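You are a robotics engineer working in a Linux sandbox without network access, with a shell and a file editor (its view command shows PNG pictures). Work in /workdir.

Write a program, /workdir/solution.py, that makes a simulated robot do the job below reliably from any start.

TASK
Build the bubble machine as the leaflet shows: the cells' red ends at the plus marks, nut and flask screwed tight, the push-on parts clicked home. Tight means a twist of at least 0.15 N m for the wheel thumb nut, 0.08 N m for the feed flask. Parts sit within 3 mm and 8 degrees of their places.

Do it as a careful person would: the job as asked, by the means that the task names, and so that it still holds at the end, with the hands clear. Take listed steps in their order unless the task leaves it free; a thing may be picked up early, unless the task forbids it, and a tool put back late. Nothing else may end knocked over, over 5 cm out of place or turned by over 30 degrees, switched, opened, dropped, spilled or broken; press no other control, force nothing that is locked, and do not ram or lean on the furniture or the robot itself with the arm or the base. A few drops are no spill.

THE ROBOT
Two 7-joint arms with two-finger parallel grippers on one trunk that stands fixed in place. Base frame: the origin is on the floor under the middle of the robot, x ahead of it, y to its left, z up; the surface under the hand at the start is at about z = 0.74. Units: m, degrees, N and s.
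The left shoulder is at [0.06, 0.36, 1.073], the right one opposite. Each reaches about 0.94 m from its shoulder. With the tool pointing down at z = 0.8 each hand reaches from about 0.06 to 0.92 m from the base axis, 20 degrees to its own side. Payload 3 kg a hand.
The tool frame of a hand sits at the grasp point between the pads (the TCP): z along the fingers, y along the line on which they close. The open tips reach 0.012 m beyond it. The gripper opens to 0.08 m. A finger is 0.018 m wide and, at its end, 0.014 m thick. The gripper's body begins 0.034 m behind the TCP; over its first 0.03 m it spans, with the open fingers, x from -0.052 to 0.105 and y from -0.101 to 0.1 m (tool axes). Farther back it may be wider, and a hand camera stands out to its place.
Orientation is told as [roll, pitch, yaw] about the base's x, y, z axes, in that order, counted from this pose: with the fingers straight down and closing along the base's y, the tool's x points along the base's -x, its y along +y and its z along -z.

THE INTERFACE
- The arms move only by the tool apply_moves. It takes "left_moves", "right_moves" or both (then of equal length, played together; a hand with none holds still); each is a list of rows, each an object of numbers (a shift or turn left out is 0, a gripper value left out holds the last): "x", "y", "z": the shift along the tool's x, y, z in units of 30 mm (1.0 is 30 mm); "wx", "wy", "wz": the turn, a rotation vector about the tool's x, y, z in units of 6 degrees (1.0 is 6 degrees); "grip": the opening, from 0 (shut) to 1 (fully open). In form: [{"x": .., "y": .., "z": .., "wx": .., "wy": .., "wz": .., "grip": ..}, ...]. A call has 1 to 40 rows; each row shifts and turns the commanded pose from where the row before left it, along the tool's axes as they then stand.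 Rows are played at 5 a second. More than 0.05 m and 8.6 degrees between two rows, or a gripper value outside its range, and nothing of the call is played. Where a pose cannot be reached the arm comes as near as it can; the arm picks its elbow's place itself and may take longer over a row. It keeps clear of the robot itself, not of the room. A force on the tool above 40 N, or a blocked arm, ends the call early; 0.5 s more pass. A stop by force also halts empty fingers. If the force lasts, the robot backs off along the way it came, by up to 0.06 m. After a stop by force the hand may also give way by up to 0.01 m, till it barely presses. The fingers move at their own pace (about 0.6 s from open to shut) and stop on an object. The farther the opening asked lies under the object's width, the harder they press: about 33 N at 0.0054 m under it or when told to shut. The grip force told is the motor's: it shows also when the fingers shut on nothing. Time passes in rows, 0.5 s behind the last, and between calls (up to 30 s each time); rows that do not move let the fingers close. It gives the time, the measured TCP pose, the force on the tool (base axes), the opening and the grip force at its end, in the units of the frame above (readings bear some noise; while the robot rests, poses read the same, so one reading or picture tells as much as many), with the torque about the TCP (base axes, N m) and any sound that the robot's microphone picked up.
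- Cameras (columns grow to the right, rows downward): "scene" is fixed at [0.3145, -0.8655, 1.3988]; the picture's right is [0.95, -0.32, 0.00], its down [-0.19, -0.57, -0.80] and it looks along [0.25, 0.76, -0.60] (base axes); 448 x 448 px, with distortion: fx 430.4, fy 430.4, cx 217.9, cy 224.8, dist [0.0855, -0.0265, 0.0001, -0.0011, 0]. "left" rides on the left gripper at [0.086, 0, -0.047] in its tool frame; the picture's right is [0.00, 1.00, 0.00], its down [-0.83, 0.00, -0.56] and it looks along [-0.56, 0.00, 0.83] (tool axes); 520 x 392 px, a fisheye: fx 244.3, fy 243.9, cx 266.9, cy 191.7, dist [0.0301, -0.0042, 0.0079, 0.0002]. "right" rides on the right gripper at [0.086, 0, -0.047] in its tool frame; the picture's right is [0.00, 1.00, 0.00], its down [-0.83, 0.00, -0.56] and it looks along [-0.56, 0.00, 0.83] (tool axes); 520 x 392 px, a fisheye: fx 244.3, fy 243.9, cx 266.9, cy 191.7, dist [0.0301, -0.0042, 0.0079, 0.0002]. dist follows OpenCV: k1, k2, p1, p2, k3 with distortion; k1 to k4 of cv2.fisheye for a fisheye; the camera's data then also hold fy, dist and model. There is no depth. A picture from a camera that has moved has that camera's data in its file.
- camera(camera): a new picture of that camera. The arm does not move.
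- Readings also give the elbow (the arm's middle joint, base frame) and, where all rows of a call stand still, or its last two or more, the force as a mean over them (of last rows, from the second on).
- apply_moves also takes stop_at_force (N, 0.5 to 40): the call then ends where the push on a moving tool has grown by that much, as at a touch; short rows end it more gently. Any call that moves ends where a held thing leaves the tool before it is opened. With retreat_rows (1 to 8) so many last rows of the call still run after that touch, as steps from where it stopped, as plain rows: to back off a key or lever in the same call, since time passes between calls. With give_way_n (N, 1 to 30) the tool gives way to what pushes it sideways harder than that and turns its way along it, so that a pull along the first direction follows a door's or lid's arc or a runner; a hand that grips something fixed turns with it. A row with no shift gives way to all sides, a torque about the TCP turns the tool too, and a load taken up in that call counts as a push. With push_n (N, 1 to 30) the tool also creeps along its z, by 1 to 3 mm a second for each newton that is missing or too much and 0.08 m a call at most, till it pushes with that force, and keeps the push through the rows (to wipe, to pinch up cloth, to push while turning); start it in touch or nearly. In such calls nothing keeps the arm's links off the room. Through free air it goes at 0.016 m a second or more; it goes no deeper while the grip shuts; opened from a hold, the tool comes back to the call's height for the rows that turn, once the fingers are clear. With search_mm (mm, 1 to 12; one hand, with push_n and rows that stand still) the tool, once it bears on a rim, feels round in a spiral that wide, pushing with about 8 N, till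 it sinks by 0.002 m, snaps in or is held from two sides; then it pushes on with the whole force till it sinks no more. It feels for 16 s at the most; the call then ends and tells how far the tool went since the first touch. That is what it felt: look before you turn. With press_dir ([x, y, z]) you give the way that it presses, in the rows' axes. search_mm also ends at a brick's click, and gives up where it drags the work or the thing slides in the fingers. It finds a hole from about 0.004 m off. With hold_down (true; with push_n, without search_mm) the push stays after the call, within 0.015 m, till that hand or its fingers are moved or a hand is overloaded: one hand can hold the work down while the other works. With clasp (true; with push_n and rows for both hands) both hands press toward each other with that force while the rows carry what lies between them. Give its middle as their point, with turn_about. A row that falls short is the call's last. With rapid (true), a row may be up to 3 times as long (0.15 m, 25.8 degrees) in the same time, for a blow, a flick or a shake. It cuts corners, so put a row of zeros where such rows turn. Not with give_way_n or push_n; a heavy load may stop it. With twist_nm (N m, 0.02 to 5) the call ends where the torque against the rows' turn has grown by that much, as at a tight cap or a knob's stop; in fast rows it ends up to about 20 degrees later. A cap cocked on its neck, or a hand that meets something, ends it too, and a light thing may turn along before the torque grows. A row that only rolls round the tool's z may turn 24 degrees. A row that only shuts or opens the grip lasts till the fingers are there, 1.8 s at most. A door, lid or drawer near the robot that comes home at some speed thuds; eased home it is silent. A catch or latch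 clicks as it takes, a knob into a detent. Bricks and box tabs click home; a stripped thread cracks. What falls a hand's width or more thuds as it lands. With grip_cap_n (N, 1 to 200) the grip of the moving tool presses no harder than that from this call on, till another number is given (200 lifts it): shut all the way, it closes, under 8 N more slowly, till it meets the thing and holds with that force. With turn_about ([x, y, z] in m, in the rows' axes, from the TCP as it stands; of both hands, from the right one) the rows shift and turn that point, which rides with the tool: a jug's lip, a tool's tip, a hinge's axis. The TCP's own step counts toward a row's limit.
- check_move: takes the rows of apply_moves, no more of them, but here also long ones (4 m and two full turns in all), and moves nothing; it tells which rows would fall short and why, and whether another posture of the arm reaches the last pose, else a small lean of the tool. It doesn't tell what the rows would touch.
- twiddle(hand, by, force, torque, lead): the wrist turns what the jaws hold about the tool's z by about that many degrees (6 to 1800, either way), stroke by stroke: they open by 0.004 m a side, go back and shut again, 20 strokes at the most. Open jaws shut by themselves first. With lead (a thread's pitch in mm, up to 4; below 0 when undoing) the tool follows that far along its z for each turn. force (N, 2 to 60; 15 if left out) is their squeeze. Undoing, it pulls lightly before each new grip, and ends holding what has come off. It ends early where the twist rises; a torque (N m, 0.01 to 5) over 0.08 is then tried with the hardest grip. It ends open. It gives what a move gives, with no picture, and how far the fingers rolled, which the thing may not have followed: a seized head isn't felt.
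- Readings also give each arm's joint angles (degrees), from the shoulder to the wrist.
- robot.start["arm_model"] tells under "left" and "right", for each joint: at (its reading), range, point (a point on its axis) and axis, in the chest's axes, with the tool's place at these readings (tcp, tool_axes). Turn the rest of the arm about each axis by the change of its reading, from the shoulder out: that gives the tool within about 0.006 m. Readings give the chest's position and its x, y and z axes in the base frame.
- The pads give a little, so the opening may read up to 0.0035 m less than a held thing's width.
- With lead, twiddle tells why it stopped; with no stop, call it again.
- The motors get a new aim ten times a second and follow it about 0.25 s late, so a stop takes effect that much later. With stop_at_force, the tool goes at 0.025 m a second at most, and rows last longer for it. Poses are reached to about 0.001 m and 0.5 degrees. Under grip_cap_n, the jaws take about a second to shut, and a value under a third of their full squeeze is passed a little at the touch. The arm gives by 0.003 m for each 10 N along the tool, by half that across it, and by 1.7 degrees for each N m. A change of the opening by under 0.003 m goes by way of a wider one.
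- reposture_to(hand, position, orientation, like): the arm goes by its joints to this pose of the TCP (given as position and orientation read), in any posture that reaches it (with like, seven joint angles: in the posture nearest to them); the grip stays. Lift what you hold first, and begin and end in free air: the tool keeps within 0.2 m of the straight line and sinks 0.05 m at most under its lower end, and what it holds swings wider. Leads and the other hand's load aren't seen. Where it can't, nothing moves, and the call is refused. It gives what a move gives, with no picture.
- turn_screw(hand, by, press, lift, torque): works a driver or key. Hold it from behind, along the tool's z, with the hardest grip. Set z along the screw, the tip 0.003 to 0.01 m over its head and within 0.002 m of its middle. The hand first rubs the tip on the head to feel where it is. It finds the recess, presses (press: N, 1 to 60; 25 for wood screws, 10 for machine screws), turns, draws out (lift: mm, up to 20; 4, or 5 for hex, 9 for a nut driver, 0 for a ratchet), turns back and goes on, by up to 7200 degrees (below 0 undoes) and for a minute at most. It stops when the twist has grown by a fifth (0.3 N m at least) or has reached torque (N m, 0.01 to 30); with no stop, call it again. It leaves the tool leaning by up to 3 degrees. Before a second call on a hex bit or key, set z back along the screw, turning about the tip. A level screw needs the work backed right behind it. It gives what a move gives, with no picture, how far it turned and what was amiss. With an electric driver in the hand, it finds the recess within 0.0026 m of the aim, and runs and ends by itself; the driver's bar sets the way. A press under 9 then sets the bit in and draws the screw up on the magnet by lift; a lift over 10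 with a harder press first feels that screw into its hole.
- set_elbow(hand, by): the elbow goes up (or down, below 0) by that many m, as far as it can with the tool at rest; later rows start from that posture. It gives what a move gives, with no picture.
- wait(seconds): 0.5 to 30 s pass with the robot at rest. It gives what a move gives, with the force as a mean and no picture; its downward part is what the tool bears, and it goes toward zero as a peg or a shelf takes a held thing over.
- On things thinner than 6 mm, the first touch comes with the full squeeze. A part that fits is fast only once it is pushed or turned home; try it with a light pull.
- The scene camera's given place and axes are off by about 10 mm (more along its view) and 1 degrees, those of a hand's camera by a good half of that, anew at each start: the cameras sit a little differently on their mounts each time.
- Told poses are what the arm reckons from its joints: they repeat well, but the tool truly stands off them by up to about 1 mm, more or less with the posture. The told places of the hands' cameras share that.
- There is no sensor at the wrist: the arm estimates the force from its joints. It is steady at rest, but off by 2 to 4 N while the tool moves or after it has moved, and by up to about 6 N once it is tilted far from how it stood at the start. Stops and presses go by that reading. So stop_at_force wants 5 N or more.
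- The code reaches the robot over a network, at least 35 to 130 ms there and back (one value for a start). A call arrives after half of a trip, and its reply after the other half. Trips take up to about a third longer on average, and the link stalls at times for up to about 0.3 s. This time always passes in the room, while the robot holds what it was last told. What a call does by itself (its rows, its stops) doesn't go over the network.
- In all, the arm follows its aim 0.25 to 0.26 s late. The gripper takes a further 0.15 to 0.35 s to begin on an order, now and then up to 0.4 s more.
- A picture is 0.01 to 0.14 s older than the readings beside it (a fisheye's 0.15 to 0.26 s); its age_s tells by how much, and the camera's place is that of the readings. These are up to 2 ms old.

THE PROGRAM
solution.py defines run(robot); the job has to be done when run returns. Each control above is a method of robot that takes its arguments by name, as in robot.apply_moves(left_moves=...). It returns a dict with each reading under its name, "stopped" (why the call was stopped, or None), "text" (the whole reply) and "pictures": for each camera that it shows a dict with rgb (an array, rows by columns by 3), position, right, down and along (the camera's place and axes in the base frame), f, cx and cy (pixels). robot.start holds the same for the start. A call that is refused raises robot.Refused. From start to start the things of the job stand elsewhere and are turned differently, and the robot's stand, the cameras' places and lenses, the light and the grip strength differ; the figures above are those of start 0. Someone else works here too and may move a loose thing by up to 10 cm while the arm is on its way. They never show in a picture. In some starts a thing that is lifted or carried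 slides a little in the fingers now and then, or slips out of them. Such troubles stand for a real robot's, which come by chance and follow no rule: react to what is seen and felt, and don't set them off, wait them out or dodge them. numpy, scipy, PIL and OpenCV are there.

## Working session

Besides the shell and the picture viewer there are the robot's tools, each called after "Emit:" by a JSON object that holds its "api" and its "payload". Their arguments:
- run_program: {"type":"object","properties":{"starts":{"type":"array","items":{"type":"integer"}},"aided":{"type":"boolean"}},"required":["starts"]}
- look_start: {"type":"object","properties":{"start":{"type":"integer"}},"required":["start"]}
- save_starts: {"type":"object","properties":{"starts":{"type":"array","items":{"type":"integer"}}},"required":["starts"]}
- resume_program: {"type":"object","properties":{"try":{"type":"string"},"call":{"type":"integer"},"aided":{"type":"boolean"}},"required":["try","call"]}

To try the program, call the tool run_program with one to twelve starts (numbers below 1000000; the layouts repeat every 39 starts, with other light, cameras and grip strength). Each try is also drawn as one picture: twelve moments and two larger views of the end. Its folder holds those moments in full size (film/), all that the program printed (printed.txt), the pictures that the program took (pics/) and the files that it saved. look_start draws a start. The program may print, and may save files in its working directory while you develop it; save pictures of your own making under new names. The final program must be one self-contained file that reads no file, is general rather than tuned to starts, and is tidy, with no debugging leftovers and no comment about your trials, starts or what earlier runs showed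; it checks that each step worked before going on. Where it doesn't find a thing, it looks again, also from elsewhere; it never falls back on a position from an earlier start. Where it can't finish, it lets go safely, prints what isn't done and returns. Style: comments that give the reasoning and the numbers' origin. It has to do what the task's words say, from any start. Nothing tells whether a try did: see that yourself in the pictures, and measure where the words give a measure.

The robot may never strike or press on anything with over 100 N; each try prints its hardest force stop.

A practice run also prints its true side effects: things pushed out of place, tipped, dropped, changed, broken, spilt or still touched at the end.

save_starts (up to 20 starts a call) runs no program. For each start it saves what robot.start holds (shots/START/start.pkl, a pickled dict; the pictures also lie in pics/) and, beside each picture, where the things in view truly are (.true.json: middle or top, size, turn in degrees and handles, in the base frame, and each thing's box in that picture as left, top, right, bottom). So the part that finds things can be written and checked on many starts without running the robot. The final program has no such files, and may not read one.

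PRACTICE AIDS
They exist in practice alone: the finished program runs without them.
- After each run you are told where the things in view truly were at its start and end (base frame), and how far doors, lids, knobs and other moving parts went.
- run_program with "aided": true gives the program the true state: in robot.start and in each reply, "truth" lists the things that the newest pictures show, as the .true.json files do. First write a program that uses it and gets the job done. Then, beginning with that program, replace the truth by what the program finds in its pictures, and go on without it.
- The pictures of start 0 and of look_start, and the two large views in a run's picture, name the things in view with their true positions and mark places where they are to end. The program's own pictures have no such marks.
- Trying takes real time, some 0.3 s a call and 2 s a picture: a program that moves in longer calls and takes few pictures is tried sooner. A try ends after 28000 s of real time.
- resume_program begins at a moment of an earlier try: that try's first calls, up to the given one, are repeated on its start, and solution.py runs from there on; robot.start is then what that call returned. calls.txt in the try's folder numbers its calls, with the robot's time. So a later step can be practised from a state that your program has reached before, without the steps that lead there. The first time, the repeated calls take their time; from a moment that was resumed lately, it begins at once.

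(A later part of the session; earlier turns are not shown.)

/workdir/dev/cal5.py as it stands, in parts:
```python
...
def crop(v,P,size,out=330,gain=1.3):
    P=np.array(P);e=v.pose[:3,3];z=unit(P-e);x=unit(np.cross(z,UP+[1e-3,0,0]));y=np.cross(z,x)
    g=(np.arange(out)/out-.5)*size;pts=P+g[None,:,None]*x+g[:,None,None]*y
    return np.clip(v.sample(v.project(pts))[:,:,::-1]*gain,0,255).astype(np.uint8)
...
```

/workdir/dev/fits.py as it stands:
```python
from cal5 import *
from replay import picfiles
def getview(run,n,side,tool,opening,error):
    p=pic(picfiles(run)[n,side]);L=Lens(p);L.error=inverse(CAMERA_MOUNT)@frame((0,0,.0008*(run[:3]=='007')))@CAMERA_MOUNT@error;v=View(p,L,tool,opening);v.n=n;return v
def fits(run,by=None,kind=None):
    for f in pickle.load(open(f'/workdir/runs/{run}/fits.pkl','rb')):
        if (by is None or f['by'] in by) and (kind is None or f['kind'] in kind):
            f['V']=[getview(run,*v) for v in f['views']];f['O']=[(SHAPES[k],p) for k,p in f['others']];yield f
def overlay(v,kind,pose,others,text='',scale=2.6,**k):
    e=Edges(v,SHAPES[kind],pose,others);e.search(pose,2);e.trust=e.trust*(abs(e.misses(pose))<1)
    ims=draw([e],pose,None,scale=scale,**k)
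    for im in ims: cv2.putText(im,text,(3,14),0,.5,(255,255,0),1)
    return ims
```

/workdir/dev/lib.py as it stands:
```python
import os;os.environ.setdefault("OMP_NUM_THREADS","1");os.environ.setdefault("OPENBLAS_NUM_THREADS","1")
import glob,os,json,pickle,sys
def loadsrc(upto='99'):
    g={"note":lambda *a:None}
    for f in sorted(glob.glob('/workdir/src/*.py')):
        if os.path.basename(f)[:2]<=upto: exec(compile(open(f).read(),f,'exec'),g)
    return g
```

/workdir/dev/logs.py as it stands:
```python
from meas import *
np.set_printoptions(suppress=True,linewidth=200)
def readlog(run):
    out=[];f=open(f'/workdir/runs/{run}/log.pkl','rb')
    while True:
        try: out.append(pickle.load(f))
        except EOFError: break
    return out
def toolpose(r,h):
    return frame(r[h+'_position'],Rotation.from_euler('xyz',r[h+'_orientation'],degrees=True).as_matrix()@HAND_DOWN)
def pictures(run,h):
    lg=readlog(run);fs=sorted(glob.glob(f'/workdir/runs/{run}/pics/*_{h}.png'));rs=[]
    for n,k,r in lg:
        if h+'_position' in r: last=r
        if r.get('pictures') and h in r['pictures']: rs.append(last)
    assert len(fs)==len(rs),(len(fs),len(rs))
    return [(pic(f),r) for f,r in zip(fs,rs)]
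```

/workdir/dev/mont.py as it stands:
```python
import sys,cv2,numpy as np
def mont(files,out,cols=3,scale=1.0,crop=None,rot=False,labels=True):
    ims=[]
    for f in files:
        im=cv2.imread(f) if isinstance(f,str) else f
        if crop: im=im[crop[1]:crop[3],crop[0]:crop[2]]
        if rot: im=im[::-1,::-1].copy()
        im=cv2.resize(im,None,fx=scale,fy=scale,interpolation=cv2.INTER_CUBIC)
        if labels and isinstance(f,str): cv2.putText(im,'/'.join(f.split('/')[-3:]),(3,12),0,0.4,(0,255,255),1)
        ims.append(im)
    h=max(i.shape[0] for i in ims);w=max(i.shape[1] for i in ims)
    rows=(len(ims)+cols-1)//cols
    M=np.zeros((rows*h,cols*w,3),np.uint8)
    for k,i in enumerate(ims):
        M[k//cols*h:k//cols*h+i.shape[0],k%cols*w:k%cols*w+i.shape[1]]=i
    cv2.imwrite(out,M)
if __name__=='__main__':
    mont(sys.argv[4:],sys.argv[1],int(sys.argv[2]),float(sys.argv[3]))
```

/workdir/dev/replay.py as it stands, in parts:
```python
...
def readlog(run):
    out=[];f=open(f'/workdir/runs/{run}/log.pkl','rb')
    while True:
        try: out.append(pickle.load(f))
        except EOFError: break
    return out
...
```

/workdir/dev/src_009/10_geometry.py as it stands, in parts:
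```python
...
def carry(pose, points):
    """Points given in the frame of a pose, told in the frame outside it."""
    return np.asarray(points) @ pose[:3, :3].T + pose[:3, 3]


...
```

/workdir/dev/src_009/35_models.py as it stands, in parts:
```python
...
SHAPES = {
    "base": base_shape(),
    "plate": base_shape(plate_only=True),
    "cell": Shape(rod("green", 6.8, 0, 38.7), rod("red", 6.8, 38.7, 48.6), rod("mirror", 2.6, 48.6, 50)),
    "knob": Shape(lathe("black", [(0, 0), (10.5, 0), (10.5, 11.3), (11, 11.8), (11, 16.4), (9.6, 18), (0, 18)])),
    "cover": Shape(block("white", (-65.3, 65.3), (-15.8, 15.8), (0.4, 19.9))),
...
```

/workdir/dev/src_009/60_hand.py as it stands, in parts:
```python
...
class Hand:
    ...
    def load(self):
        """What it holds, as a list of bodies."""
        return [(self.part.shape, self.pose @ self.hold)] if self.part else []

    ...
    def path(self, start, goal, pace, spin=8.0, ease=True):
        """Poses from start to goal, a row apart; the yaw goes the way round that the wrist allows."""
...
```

```bash
cd /workdir && ls shots | wc -l && ls shots/0 shots/0/pics && python - <<'E'
import json,glob,numpy as np,pickle
out=[]
for s in range(39):
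    T={}
    for f in glob.glob(f'shots/{s}/pics/*.true.json'):
        d=json.load(open(f))
        d=d if isinstance(d,list) else d.get('things',d)
        for t in d: T[t['name'],tuple(t['centre'])]=t
    for (n,c),t in T.items():
        d=sorted(np.hypot(c[0]-.06,c[1]-y) for y in(.36,-.36))
        if d[0]<.335: out.append((s,n,c[:2],np.round(d,3).tolist()))
for o in out: print(o)
st=pickle.load(open('shots/0/start.pkl','rb'))
print([(j['range']) for j in st['arm_model']['right']['joints']] if 'joints' in st['arm_model']['right'] else st['arm_model']['right'])
E
cat dev/cal5.py | head -40; grep -n "short\|TROUBLE" runs/009_*/notes.txt | cut -c1-330 | head -20
```

```text
39
shots/0:
pics
start.pkl

shots/0/pics:
000_left.json
000_left.png
000_left.true.json
000_right.json
000_right.png
000_right.true.json
000_scene.json
000_scene.png
000_scene.true.json
(1, 'battery cell', (0.39, 0.313), [0.333, 0.75])
(1, 'foam wick', (0.317, 0.401), [0.26, 0.803])
(1, 'bubble wand', (0.357, -0.272), [0.31, 0.698])
(1, 'bubble wand', (0.369, -0.416), [0.314, 0.835])
(3, 'bubble wand', (0.393, -0.384), [0.334, 0.815])
(3, 'speed knob', (0.381, -0.283), [0.33, 0.719])
(4, 'foam wick', (0.39, 0.343), [0.33, 0.777])
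(8, 'bubble wand', (0.389, -0.363), [0.329, 0.794])
(9, 'bubble wand', (0.375, -0.414), [0.32, 0.836])
(9, 'bubble wand', (0.342, -0.323), [0.284, 0.739])
(20, 'battery cell', (0.274, 0.155), [0.296, 0.558])
(20, 'bubble wand', (0.291, -0.417), [0.238, 0.811])
(20, 'bubble wand', (0.374, -0.343), [0.314, 0.77])
(20, 'speed knob', (0.286, -0.293), [0.236, 0.691])
(20, 'fan motor', (0.252, 0.211), [0.243, 0.602])
(23, 'bubble wand', (0.363, -0.31), [0.307, 0.735])
(24, 'drip dish', (0.379, 0.434), [0.327, 0.856])
(29, 'battery cell', (0.324, 0.332), [0.265, 0.741])
(29, 'foam wick', (0.362, 0.442), [0.313, 0.857])
(29, 'bubble wand', (0.388, -0.317), [0.331, 0.752])
(29, 'bubble wand', (0.363, -0.462), [0.32, 0.876])
(29, 'speed knob', (0.352, -0.23), [0.32, 0.658])
(33, 'speed knob', (0.356, -0.308), [0.301, 0.731])
(36, 'drip dish', (0.381, 0.316), [0.324, 0.748])
{'at': [6.43, -10.95, 6.51, 127.74, 1.35, 63.09, 12.23], 'range': [[-164.0, 164.0], [-99.0, 99.0], [-164.0, 164.0], [6.0, 174.0], [-164.0, 164.0], [-33.0, 179.0], [-209.0, 119.0]], 'point': [[0.06, -0.36, 0.0], [0.06, -0.36, 0.0], [0.0004, -0.3667, 0.3103], [0.0793, -0.3484, 0.3258], [0.4501, -0.2662, 0.2259], [0.4501, -0.2662, 0.2259], [0.5363, -0.2477, 0.119]], 'axis': [[0.0, 0.0, 1.0], [-0.1119, 0.9937, 0.0], [-0.1887, -0.0213, 0.9818], [-0.2218, 0.9749, -0.0215], [0.872, 0.1884, -0.4518], [-0.2114, 0.9774, -0.0005], [0.001, -0.0003, -1.0]], 'slides': [False, False, False, False, False, False, False], 'tcp': [0.5364, -0.2477, 0.019], 'tool_axes': [[-1.0, 0.0004, -0.001], [0.0004, 1.0, -0.0003], [0.001, -0.0003, -1.0]]}
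from logs import *
from mont import mont
def crop(v,P,size,out=330,gain=1.3):
    P=np.array(P);e=v.pose[:3,3];z=unit(P-e);x=unit(np.cross(z,UP+[1e-3,0,0]));y=np.cross(z,x)
    g=(np.arange(out)/out-.5)*size;pts=P+g[None,:,None]*x+g[:,None,None]*y
    return np.clip(v.sample(v.project(pts))[:,:,::-1]*gain,0,255).astype(np.uint8)
RUNS5=['005_start3','005_start8','005_start9','005_start16','005_start23','005_start33']
def views5(run):
    f=f'cache_{run}.pkl';c=pickle.load(open(f,'rb')) if os.path.exists(f) else None
    lg=readlog(run);t=[t for t in lg[0][2]['truth'] if t['name']=='machine base'][0];out={};poses={}
    for h in ('right','left'):
        P=pictures(run,h)[1:];L=Lens(P[0][0]);V=[View(p,L,toolpose(r,h),r[h+'_gripper_width']) for p,r in P];out[h]=V
        if c: L.error=c[h];continue
        W=[v for v in V if v.opening>.07];pose,_=calibrate(W,SHAPES['plate'],upright(*t['centre'][:2],.74,t['yaw']),(16,12,8,5,3,2));poses[h],_=calibrate(W,SHAPES['base'],pose,(4,3,2,2,2))
    if not c:
        c={h:out[h][0].lens.error for h in out};c['base']=poses['right'];pickle.dump(c,open(f,'wb'))
    return out['right']+out['left'],c['base']
NAME={'battery cell':'cell','wheel gearbox':'gearbox','drip dish':'dish','foam wick':'wick','bubble wand':'wand','wheel hub':'hub','battery cover':'cover','speed knob':'knob','fan motor':'motor','machine base':'base'}
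def truepose(t):
    k=NAME[t['name']];p=upright(*t['centre'][:2],.74,t['yaw'])
    if k=='wand': p=p@frame((-.0265,0,0))
    if k=='cell': p=upright(*t['centre'],t['yaw'])@frame(axes=turn('y',90))@frame((0,0,-.025))
    return k,p
if __name__=='__main__':
    for r in RUNS5: views5(r)
runs/009_start23/notes.txt:115:269 TROUBLE the drip dish isn't where it was
runs/009_start23/notes.txt:171:381   short 12.53 right hand out of reach, approached as far as the arm can: row 6 (row 6: joint 4 at its end (1 is at the shoulder); short by 0.008 m and 0.0 degrees) [-115.5 1.4 117.5 173.8 -10.1 7.1 -50.8]
runs/009_start23/notes.txt:173:384   short 10.83 right hand out of reach, approached as far as the arm can: row 5 (row 5: joint 4 at its end (1 is at the shoulder); short by 0.008 m and 0.0 degrees) [-91.2 1.4 92.6 173.7 -12.8 6.7 -48.7]
runs/009_start23/notes.txt:174:384 TROUBLE the right hand couldn't reach its goal
runs/009_start23/notes.txt:177:390   short 10.50 right hand out of reach, approached as far as the arm can: row 5 (row 5: joint 4 at its end (1 is at the shoulder); short by 0.007 m and 0.0 degrees) [-90.0 1.9 90.6 173.8 -13.9 6.3 -48.9]
runs/009_start23/notes.txt:179:393   short 10.52 right hand out of reach, approached as far as the arm can: row 5 (row 5: joint 4 at its end (1 is at the shoulder); short by 0.007 m and 0.0 degrees) [-97.3 1.2 99.2 173.9 -11.8 6.4 -49.3]
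runs/009_start23/notes.txt:180:393 TROUBLE the right hand couldn't reach its goal
runs/009_start23/notes.txt:183:399   short 10.71 right hand out of reach, approached as far as the arm can: row 5 (row 5: joint 4 at its end (1 is at the shoulder); short by 0.008 m and 0.0 degrees) [-97.2 1.2 99.1 173.8 -11.2 6.6 -49.9]
runs/009_start23/notes.txt:185:402   short 10.90 right hand out of reach, approached as far as the arm can: row 5 (row 5: joint 4 at its end (1 is at the shoulder); short by 0.007 m and 0.0 degrees) [-95.1 1.4 96.5 173.9 -12.3 6.2 -49.5]
runs/009_start23/notes.txt:186:402 TROUBLE the right hand couldn't reach its goal
runs/009_start23/notes.txt:189:408   short 10.62 right hand out of reach, approached as far as the arm can: row 5 (row 5: joint 4 at its end (1 is at the shoulder); short by 0.007 m and 0.0 degrees) [-97.5 1.3 99.1 173.9 -11.8 6.4 -49.6]
runs/009_start23/notes.txt:191:411   short 11.51 right hand out of reach, approached as far as the arm can: row 5 (row 5: joint 4 at its end (1 is at the shoulder); short by 0.008 m and 0.0 degrees) [-96.0 1.9 96.6 173.8 -14.6 6.4 -47.9]
runs/009_start23/notes.txt:192:411 TROUBLE the right hand couldn't reach its goal
runs/009_start23/notes.txt:195:417   short 11.20 right hand out of reach, approached as far as the arm can: row 5 (row 5: joint 4 at its end (1 is at the shoulder); short by 0.008 m and 0.0 degrees) [-100.2 1.7 101.5 173.9 -12.0 6.6 -49.7]
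runs/009_start23/notes.txt:197:420   short 10.24 right hand out of reach, approached as far as the arm can: row 5 (row 5: joint 4 at its end (1 is at the shoulder); short by 0.007 m and 0.0 degrees) [-91.8 1.2 93.4 173.8 -12.6 6.5 -48.9]
runs/009_start23/notes.txt:198:420 TROUBLE the right hand couldn't reach its goal
runs/009_start23/notes.txt:201:426   short 11.22 right hand out of reach, approached as far as the arm can: row 5 (row 5: joint 4 at its end (1 is at the shoulder); short by 0.008 m and 0.0 degrees) [-95.7 1.6 96.5 173.7 -15.0 6.5 -46.8]
runs/009_start23/notes.txt:203:429   short 10.51 right hand out of reach, approached as far as the arm can: row 5 (row 5: joint 4 at its end (1 is at the shoulder); short by 0.008 m and 0.0 degrees) [-92.0 1.3 93.5 173.8 -12.5 6.3 -49.3]
runs/009_start23/notes.txt:204:429 TROUBLE the right hand couldn't reach its goal
runs/009_start23/notes.txt:207:435   short 11.61 right hand out of reach, approached as far as the arm can: row 5 (row 5: joint 4 at its end (1 is at the shoulder); short by 0.007 m and 0.0 degrees) [-100.6 1.7 101.7 173.8 -13.8 6.6 -48.0]
```

```bash
cd /workdir && grep -h -B2 -A4 "twiddle" runs/009_start0/notes.txt | cut -c1-420; python - <<'E'
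import sys;sys.path.insert(0,'dev')
from replay import *
lg=readlog('009_start8')
print([ (k,v) for k,v in lg[-8][2].items() if k not in('text','pictures','truth')])
for n,k,r in lg:
    if n=='twiddle': print({a:b for a,b in r.items() if not a.startswith(('left','right','chest','text','truth'))})
import re
for run in ('009_start0','009_start6','009_start8','009_start23'):
  for i,(n,k,r) in enumerate(readlog(run)):
    if 'left the tool' in r.get('text',''): print(run,i,n,r['stopped'],r['left_gripper_width'],r['right_gripper_width'])
E
```

```text
461   parent hub 0.60 0.83 [0.2 -0.2 -0.0 -0.0 0.0 -10.4] 179.56
463     [0.4 0.4 6.1] [0.40 -0.90 -0.10] stopped in row 5 (right hand): the force on the tool changed by as much as was asked; the commanded pose now lies on the row's line, as far along as the tool got
464   twiddle [605.5 -105.0 858.4] [-0.1 -1.4 -0.8] [0.08 0.07 0.03] 42.40 fingers rolled: 1050.0 | strokes: 7
465   twiddle [604.8 -105.1 858.1] [-0.10 -0.70 -1.00] [0.05 0.12 -0.25] 42.40 fingers rolled: 900.0 | strokes: 6
466   twiddle [604.2 -105.9 858.7] [0.0 -1.7 -2.2] [0.20 0.01 0.04] 43.20 fingers rolled: 225.0 | strokes: 4 | stopped: the twist at the wrist rose to the torque asked for
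470   base 0.86 [-0.0 0.4 0.0 0.1 0.0 0.0]
470   parent hub 0.63 0.80 [-0.3 0.3 0.0 0.0 -0.0 79.9] -175.86
470   seated 0.91 0.67 [-0.0 0.0 0.1 -1.7 0.1 -0.0]
470 arm mount right 0.29 2.47 39.80 31.80 [540.6 -580.0 754.5] [622.3 -230.5 846.2] 0.00 0.02
--
500   parent arm 0.60 0.80 [0.1 0.4 0.0 -0.0 0.0 -4.8] 179.72
502     [0.1 -0.0 4.2] [-0.2 -1.5 -1.6] stopped in row 5 (right hand): the force on the tool changed by as much as was asked; the commanded pose now lies on the row's line, as far along as the tool got
503   twiddle [615.5 -178.9 885.3] [-0.4 -1.4 -1.7] [0.06 0.03 -0.19] 51.30 fingers rolled: 492.0 | strokes: 5 | stopped: the twist at the wrist rose to the torque asked for
508   base 0.91 [-0.3 -0.6 -0.1 -0.1 -0.2 -1.2]
508   parent arm 0.78 0.90 [0.1 -0.4 0.0 0.0 -0.0 -2.0] 179.61
508   seated 0.98 0.69 [0.1 -0.2 -0.8 -1.6 -0.2 -0.0]
[('stopped', "stopped in row 5 (left hand): the force on the tool changed by as much as was asked; the commanded pose now lies on the row's line, as far along as the tool got"), ('clock', 1165.8), ('left_position', [0.5324, -0.0319, 0.8902]), ('left_orientation', [0.1, 0.3, -85.3]), ('left_force', [-0.4, -1.4, -0.9]), ('left_ft_torque', [-0.14, 0.13, -0.02]), ('left_gripper_width', 0.033), ('left_grasp_force', 25.5), ('left_joint angles', [62.9, 26.9, -24.4, 112.6, 15.3, 43.8, -55.5]), ('left_elbow', [0.1859, 0.1879, 1.321]), ('right_position', [0.358, -0.5584, 1.0619]), ('right_orientation', [-0.3, -0.2, -0.2]), ('right_force', [0.9, -1.0, 0.8]), ('right_ft_torque', [-0.06, 0.29, 0.0]), ('right_gripper_width', 0.0318), ('right_grasp_force', 0.1), ('right_joint angles', [-17.0, -35.0, -15.6, 152.4, -10.3, 61.7, -24.9]), ('right_elbow', [-0.0581, -0.3471, 1.3769]), ("left joints allow a turn about the tool's z of", [200.0, -200.0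]), ('chest position', [0.0, -0.0001, 1.0729]), ('chest axes', [[1.0, 0.0, 0.0], [0.0, 1.0, 0.0], [0.0, 0.0, 1.0]]), ('stopped in row 5 (left hand)', "the force on the tool changed by as much as was asked; the commanded pose now lies on the row's line, as far along as the tool got")]
{'stopped': None, 'clock': 987.9, 'fingers rolled': 1060.0, 'strokes': 7, 'pictures': {}}
{'stopped': None, 'clock': 1054.5, 'fingers rolled': 900.0, 'strokes': 6, 'pictures': {}}
{'stopped': 'the twist at the wrist rose to the torque asked for', 'clock': 1093.3, 'fingers rolled': 246.0, 'strokes': 4, 'pictures': {}}
{'stopped': 'the twist at the wrist rose to the torque asked for', 'clock': 1207.6, 'fingers rolled': 493.0, 'strokes': 5, 'pictures': {}}
009_start6 88 apply_moves stopped in row 7 (left hand): the held thing left the tool; the commanded pose is now the measured one 0.0 0.08
009_start6 108 apply_moves stopped in row 5 (left hand): the held thing left the tool; the commanded pose is now the measured one 0.0 0.08
009_start8 437 apply_moves stopped in row 12 (right hand): the held thing left the tool; the commanded pose is now the measured one 0.0711 0.0
```

```bash
cd /workdir && cat dev/logs.py dev/mont.py; cd dev && python - <<'E'
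from fits import *
ims=[]
for run in ('009_start8',):
  for f in fits(run,['measure'],['duct','cover','knob','wick','motor','dish']):
    if len(f['V'])==1 and f['n']>60:
        v=f['V'][0];ims.append(crop(v,carry(f['result'][0],SHAPES[f['kind']].middle),SHAPES[f['kind']].radius*2.4))
cv2.imwrite('../v/a.png',np.vstack([np.hstack(ims[:3]),np.hstack(ims[3:6])]))
E
```

```text
from meas import *
np.set_printoptions(suppress=True,linewidth=200)
def readlog(run):
    out=[];f=open(f'/workdir/runs/{run}/log.pkl','rb')
    while True:
        try: out.append(pickle.load(f))
        except EOFError: break
    return out
def toolpose(r,h):
    return frame(r[h+'_position'],Rotation.from_euler('xyz',r[h+'_orientation'],degrees=True).as_matrix()@HAND_DOWN)
def pictures(run,h):
    lg=readlog(run);fs=sorted(glob.glob(f'/workdir/runs/{run}/pics/*_{h}.png'));rs=[]
    for n,k,r in lg:
        if h+'_position' in r: last=r
        if r.get('pictures') and h in r['pictures']: rs.append(last)
    assert len(fs)==len(rs),(len(fs),len(rs))
    return [(pic(f),r) for f,r in zip(fs,rs)]
import sys,cv2,numpy as np
def mont(files,out,cols=3,scale=1.0,crop=None,rot=False,labels=True):
    ims=[]
    for f in files:
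        im=cv2.imread(f) if isinstance(f,str) else f
        if crop: im=im[crop[1]:crop[3],crop[0]:crop[2]]
        if rot: im=im[::-1,::-1].copy()
        im=cv2.resize(im,None,fx=scale,fy=scale,interpolation=cv2.INTER_CUBIC)
        if labels and isinstance(f,str): cv2.putText(im,'/'.join(f.split('/')[-3:]),(3,12),0,0.4,(0,255,255),1)
        ims.append(im)
    h=max(i.shape[0] for i in ims);w=max(i.shape[1] for i in ims)
    rows=(len(ims)+cols-1)//cols
    M=np.zeros((rows*h,cols*w,3),np.uint8)
    for k,i in enumerate(ims):
        M[k//cols*h:k//cols*h+i.shape[0],k%cols*w:k%cols*w+i.shape[1]]=i
    cv2.imwrite(out,M)
if __name__=='__main__':
    mont(sys.argv[4:],sys.argv[1],int(sys.argv[2]),float(sys.argv[3]))
```

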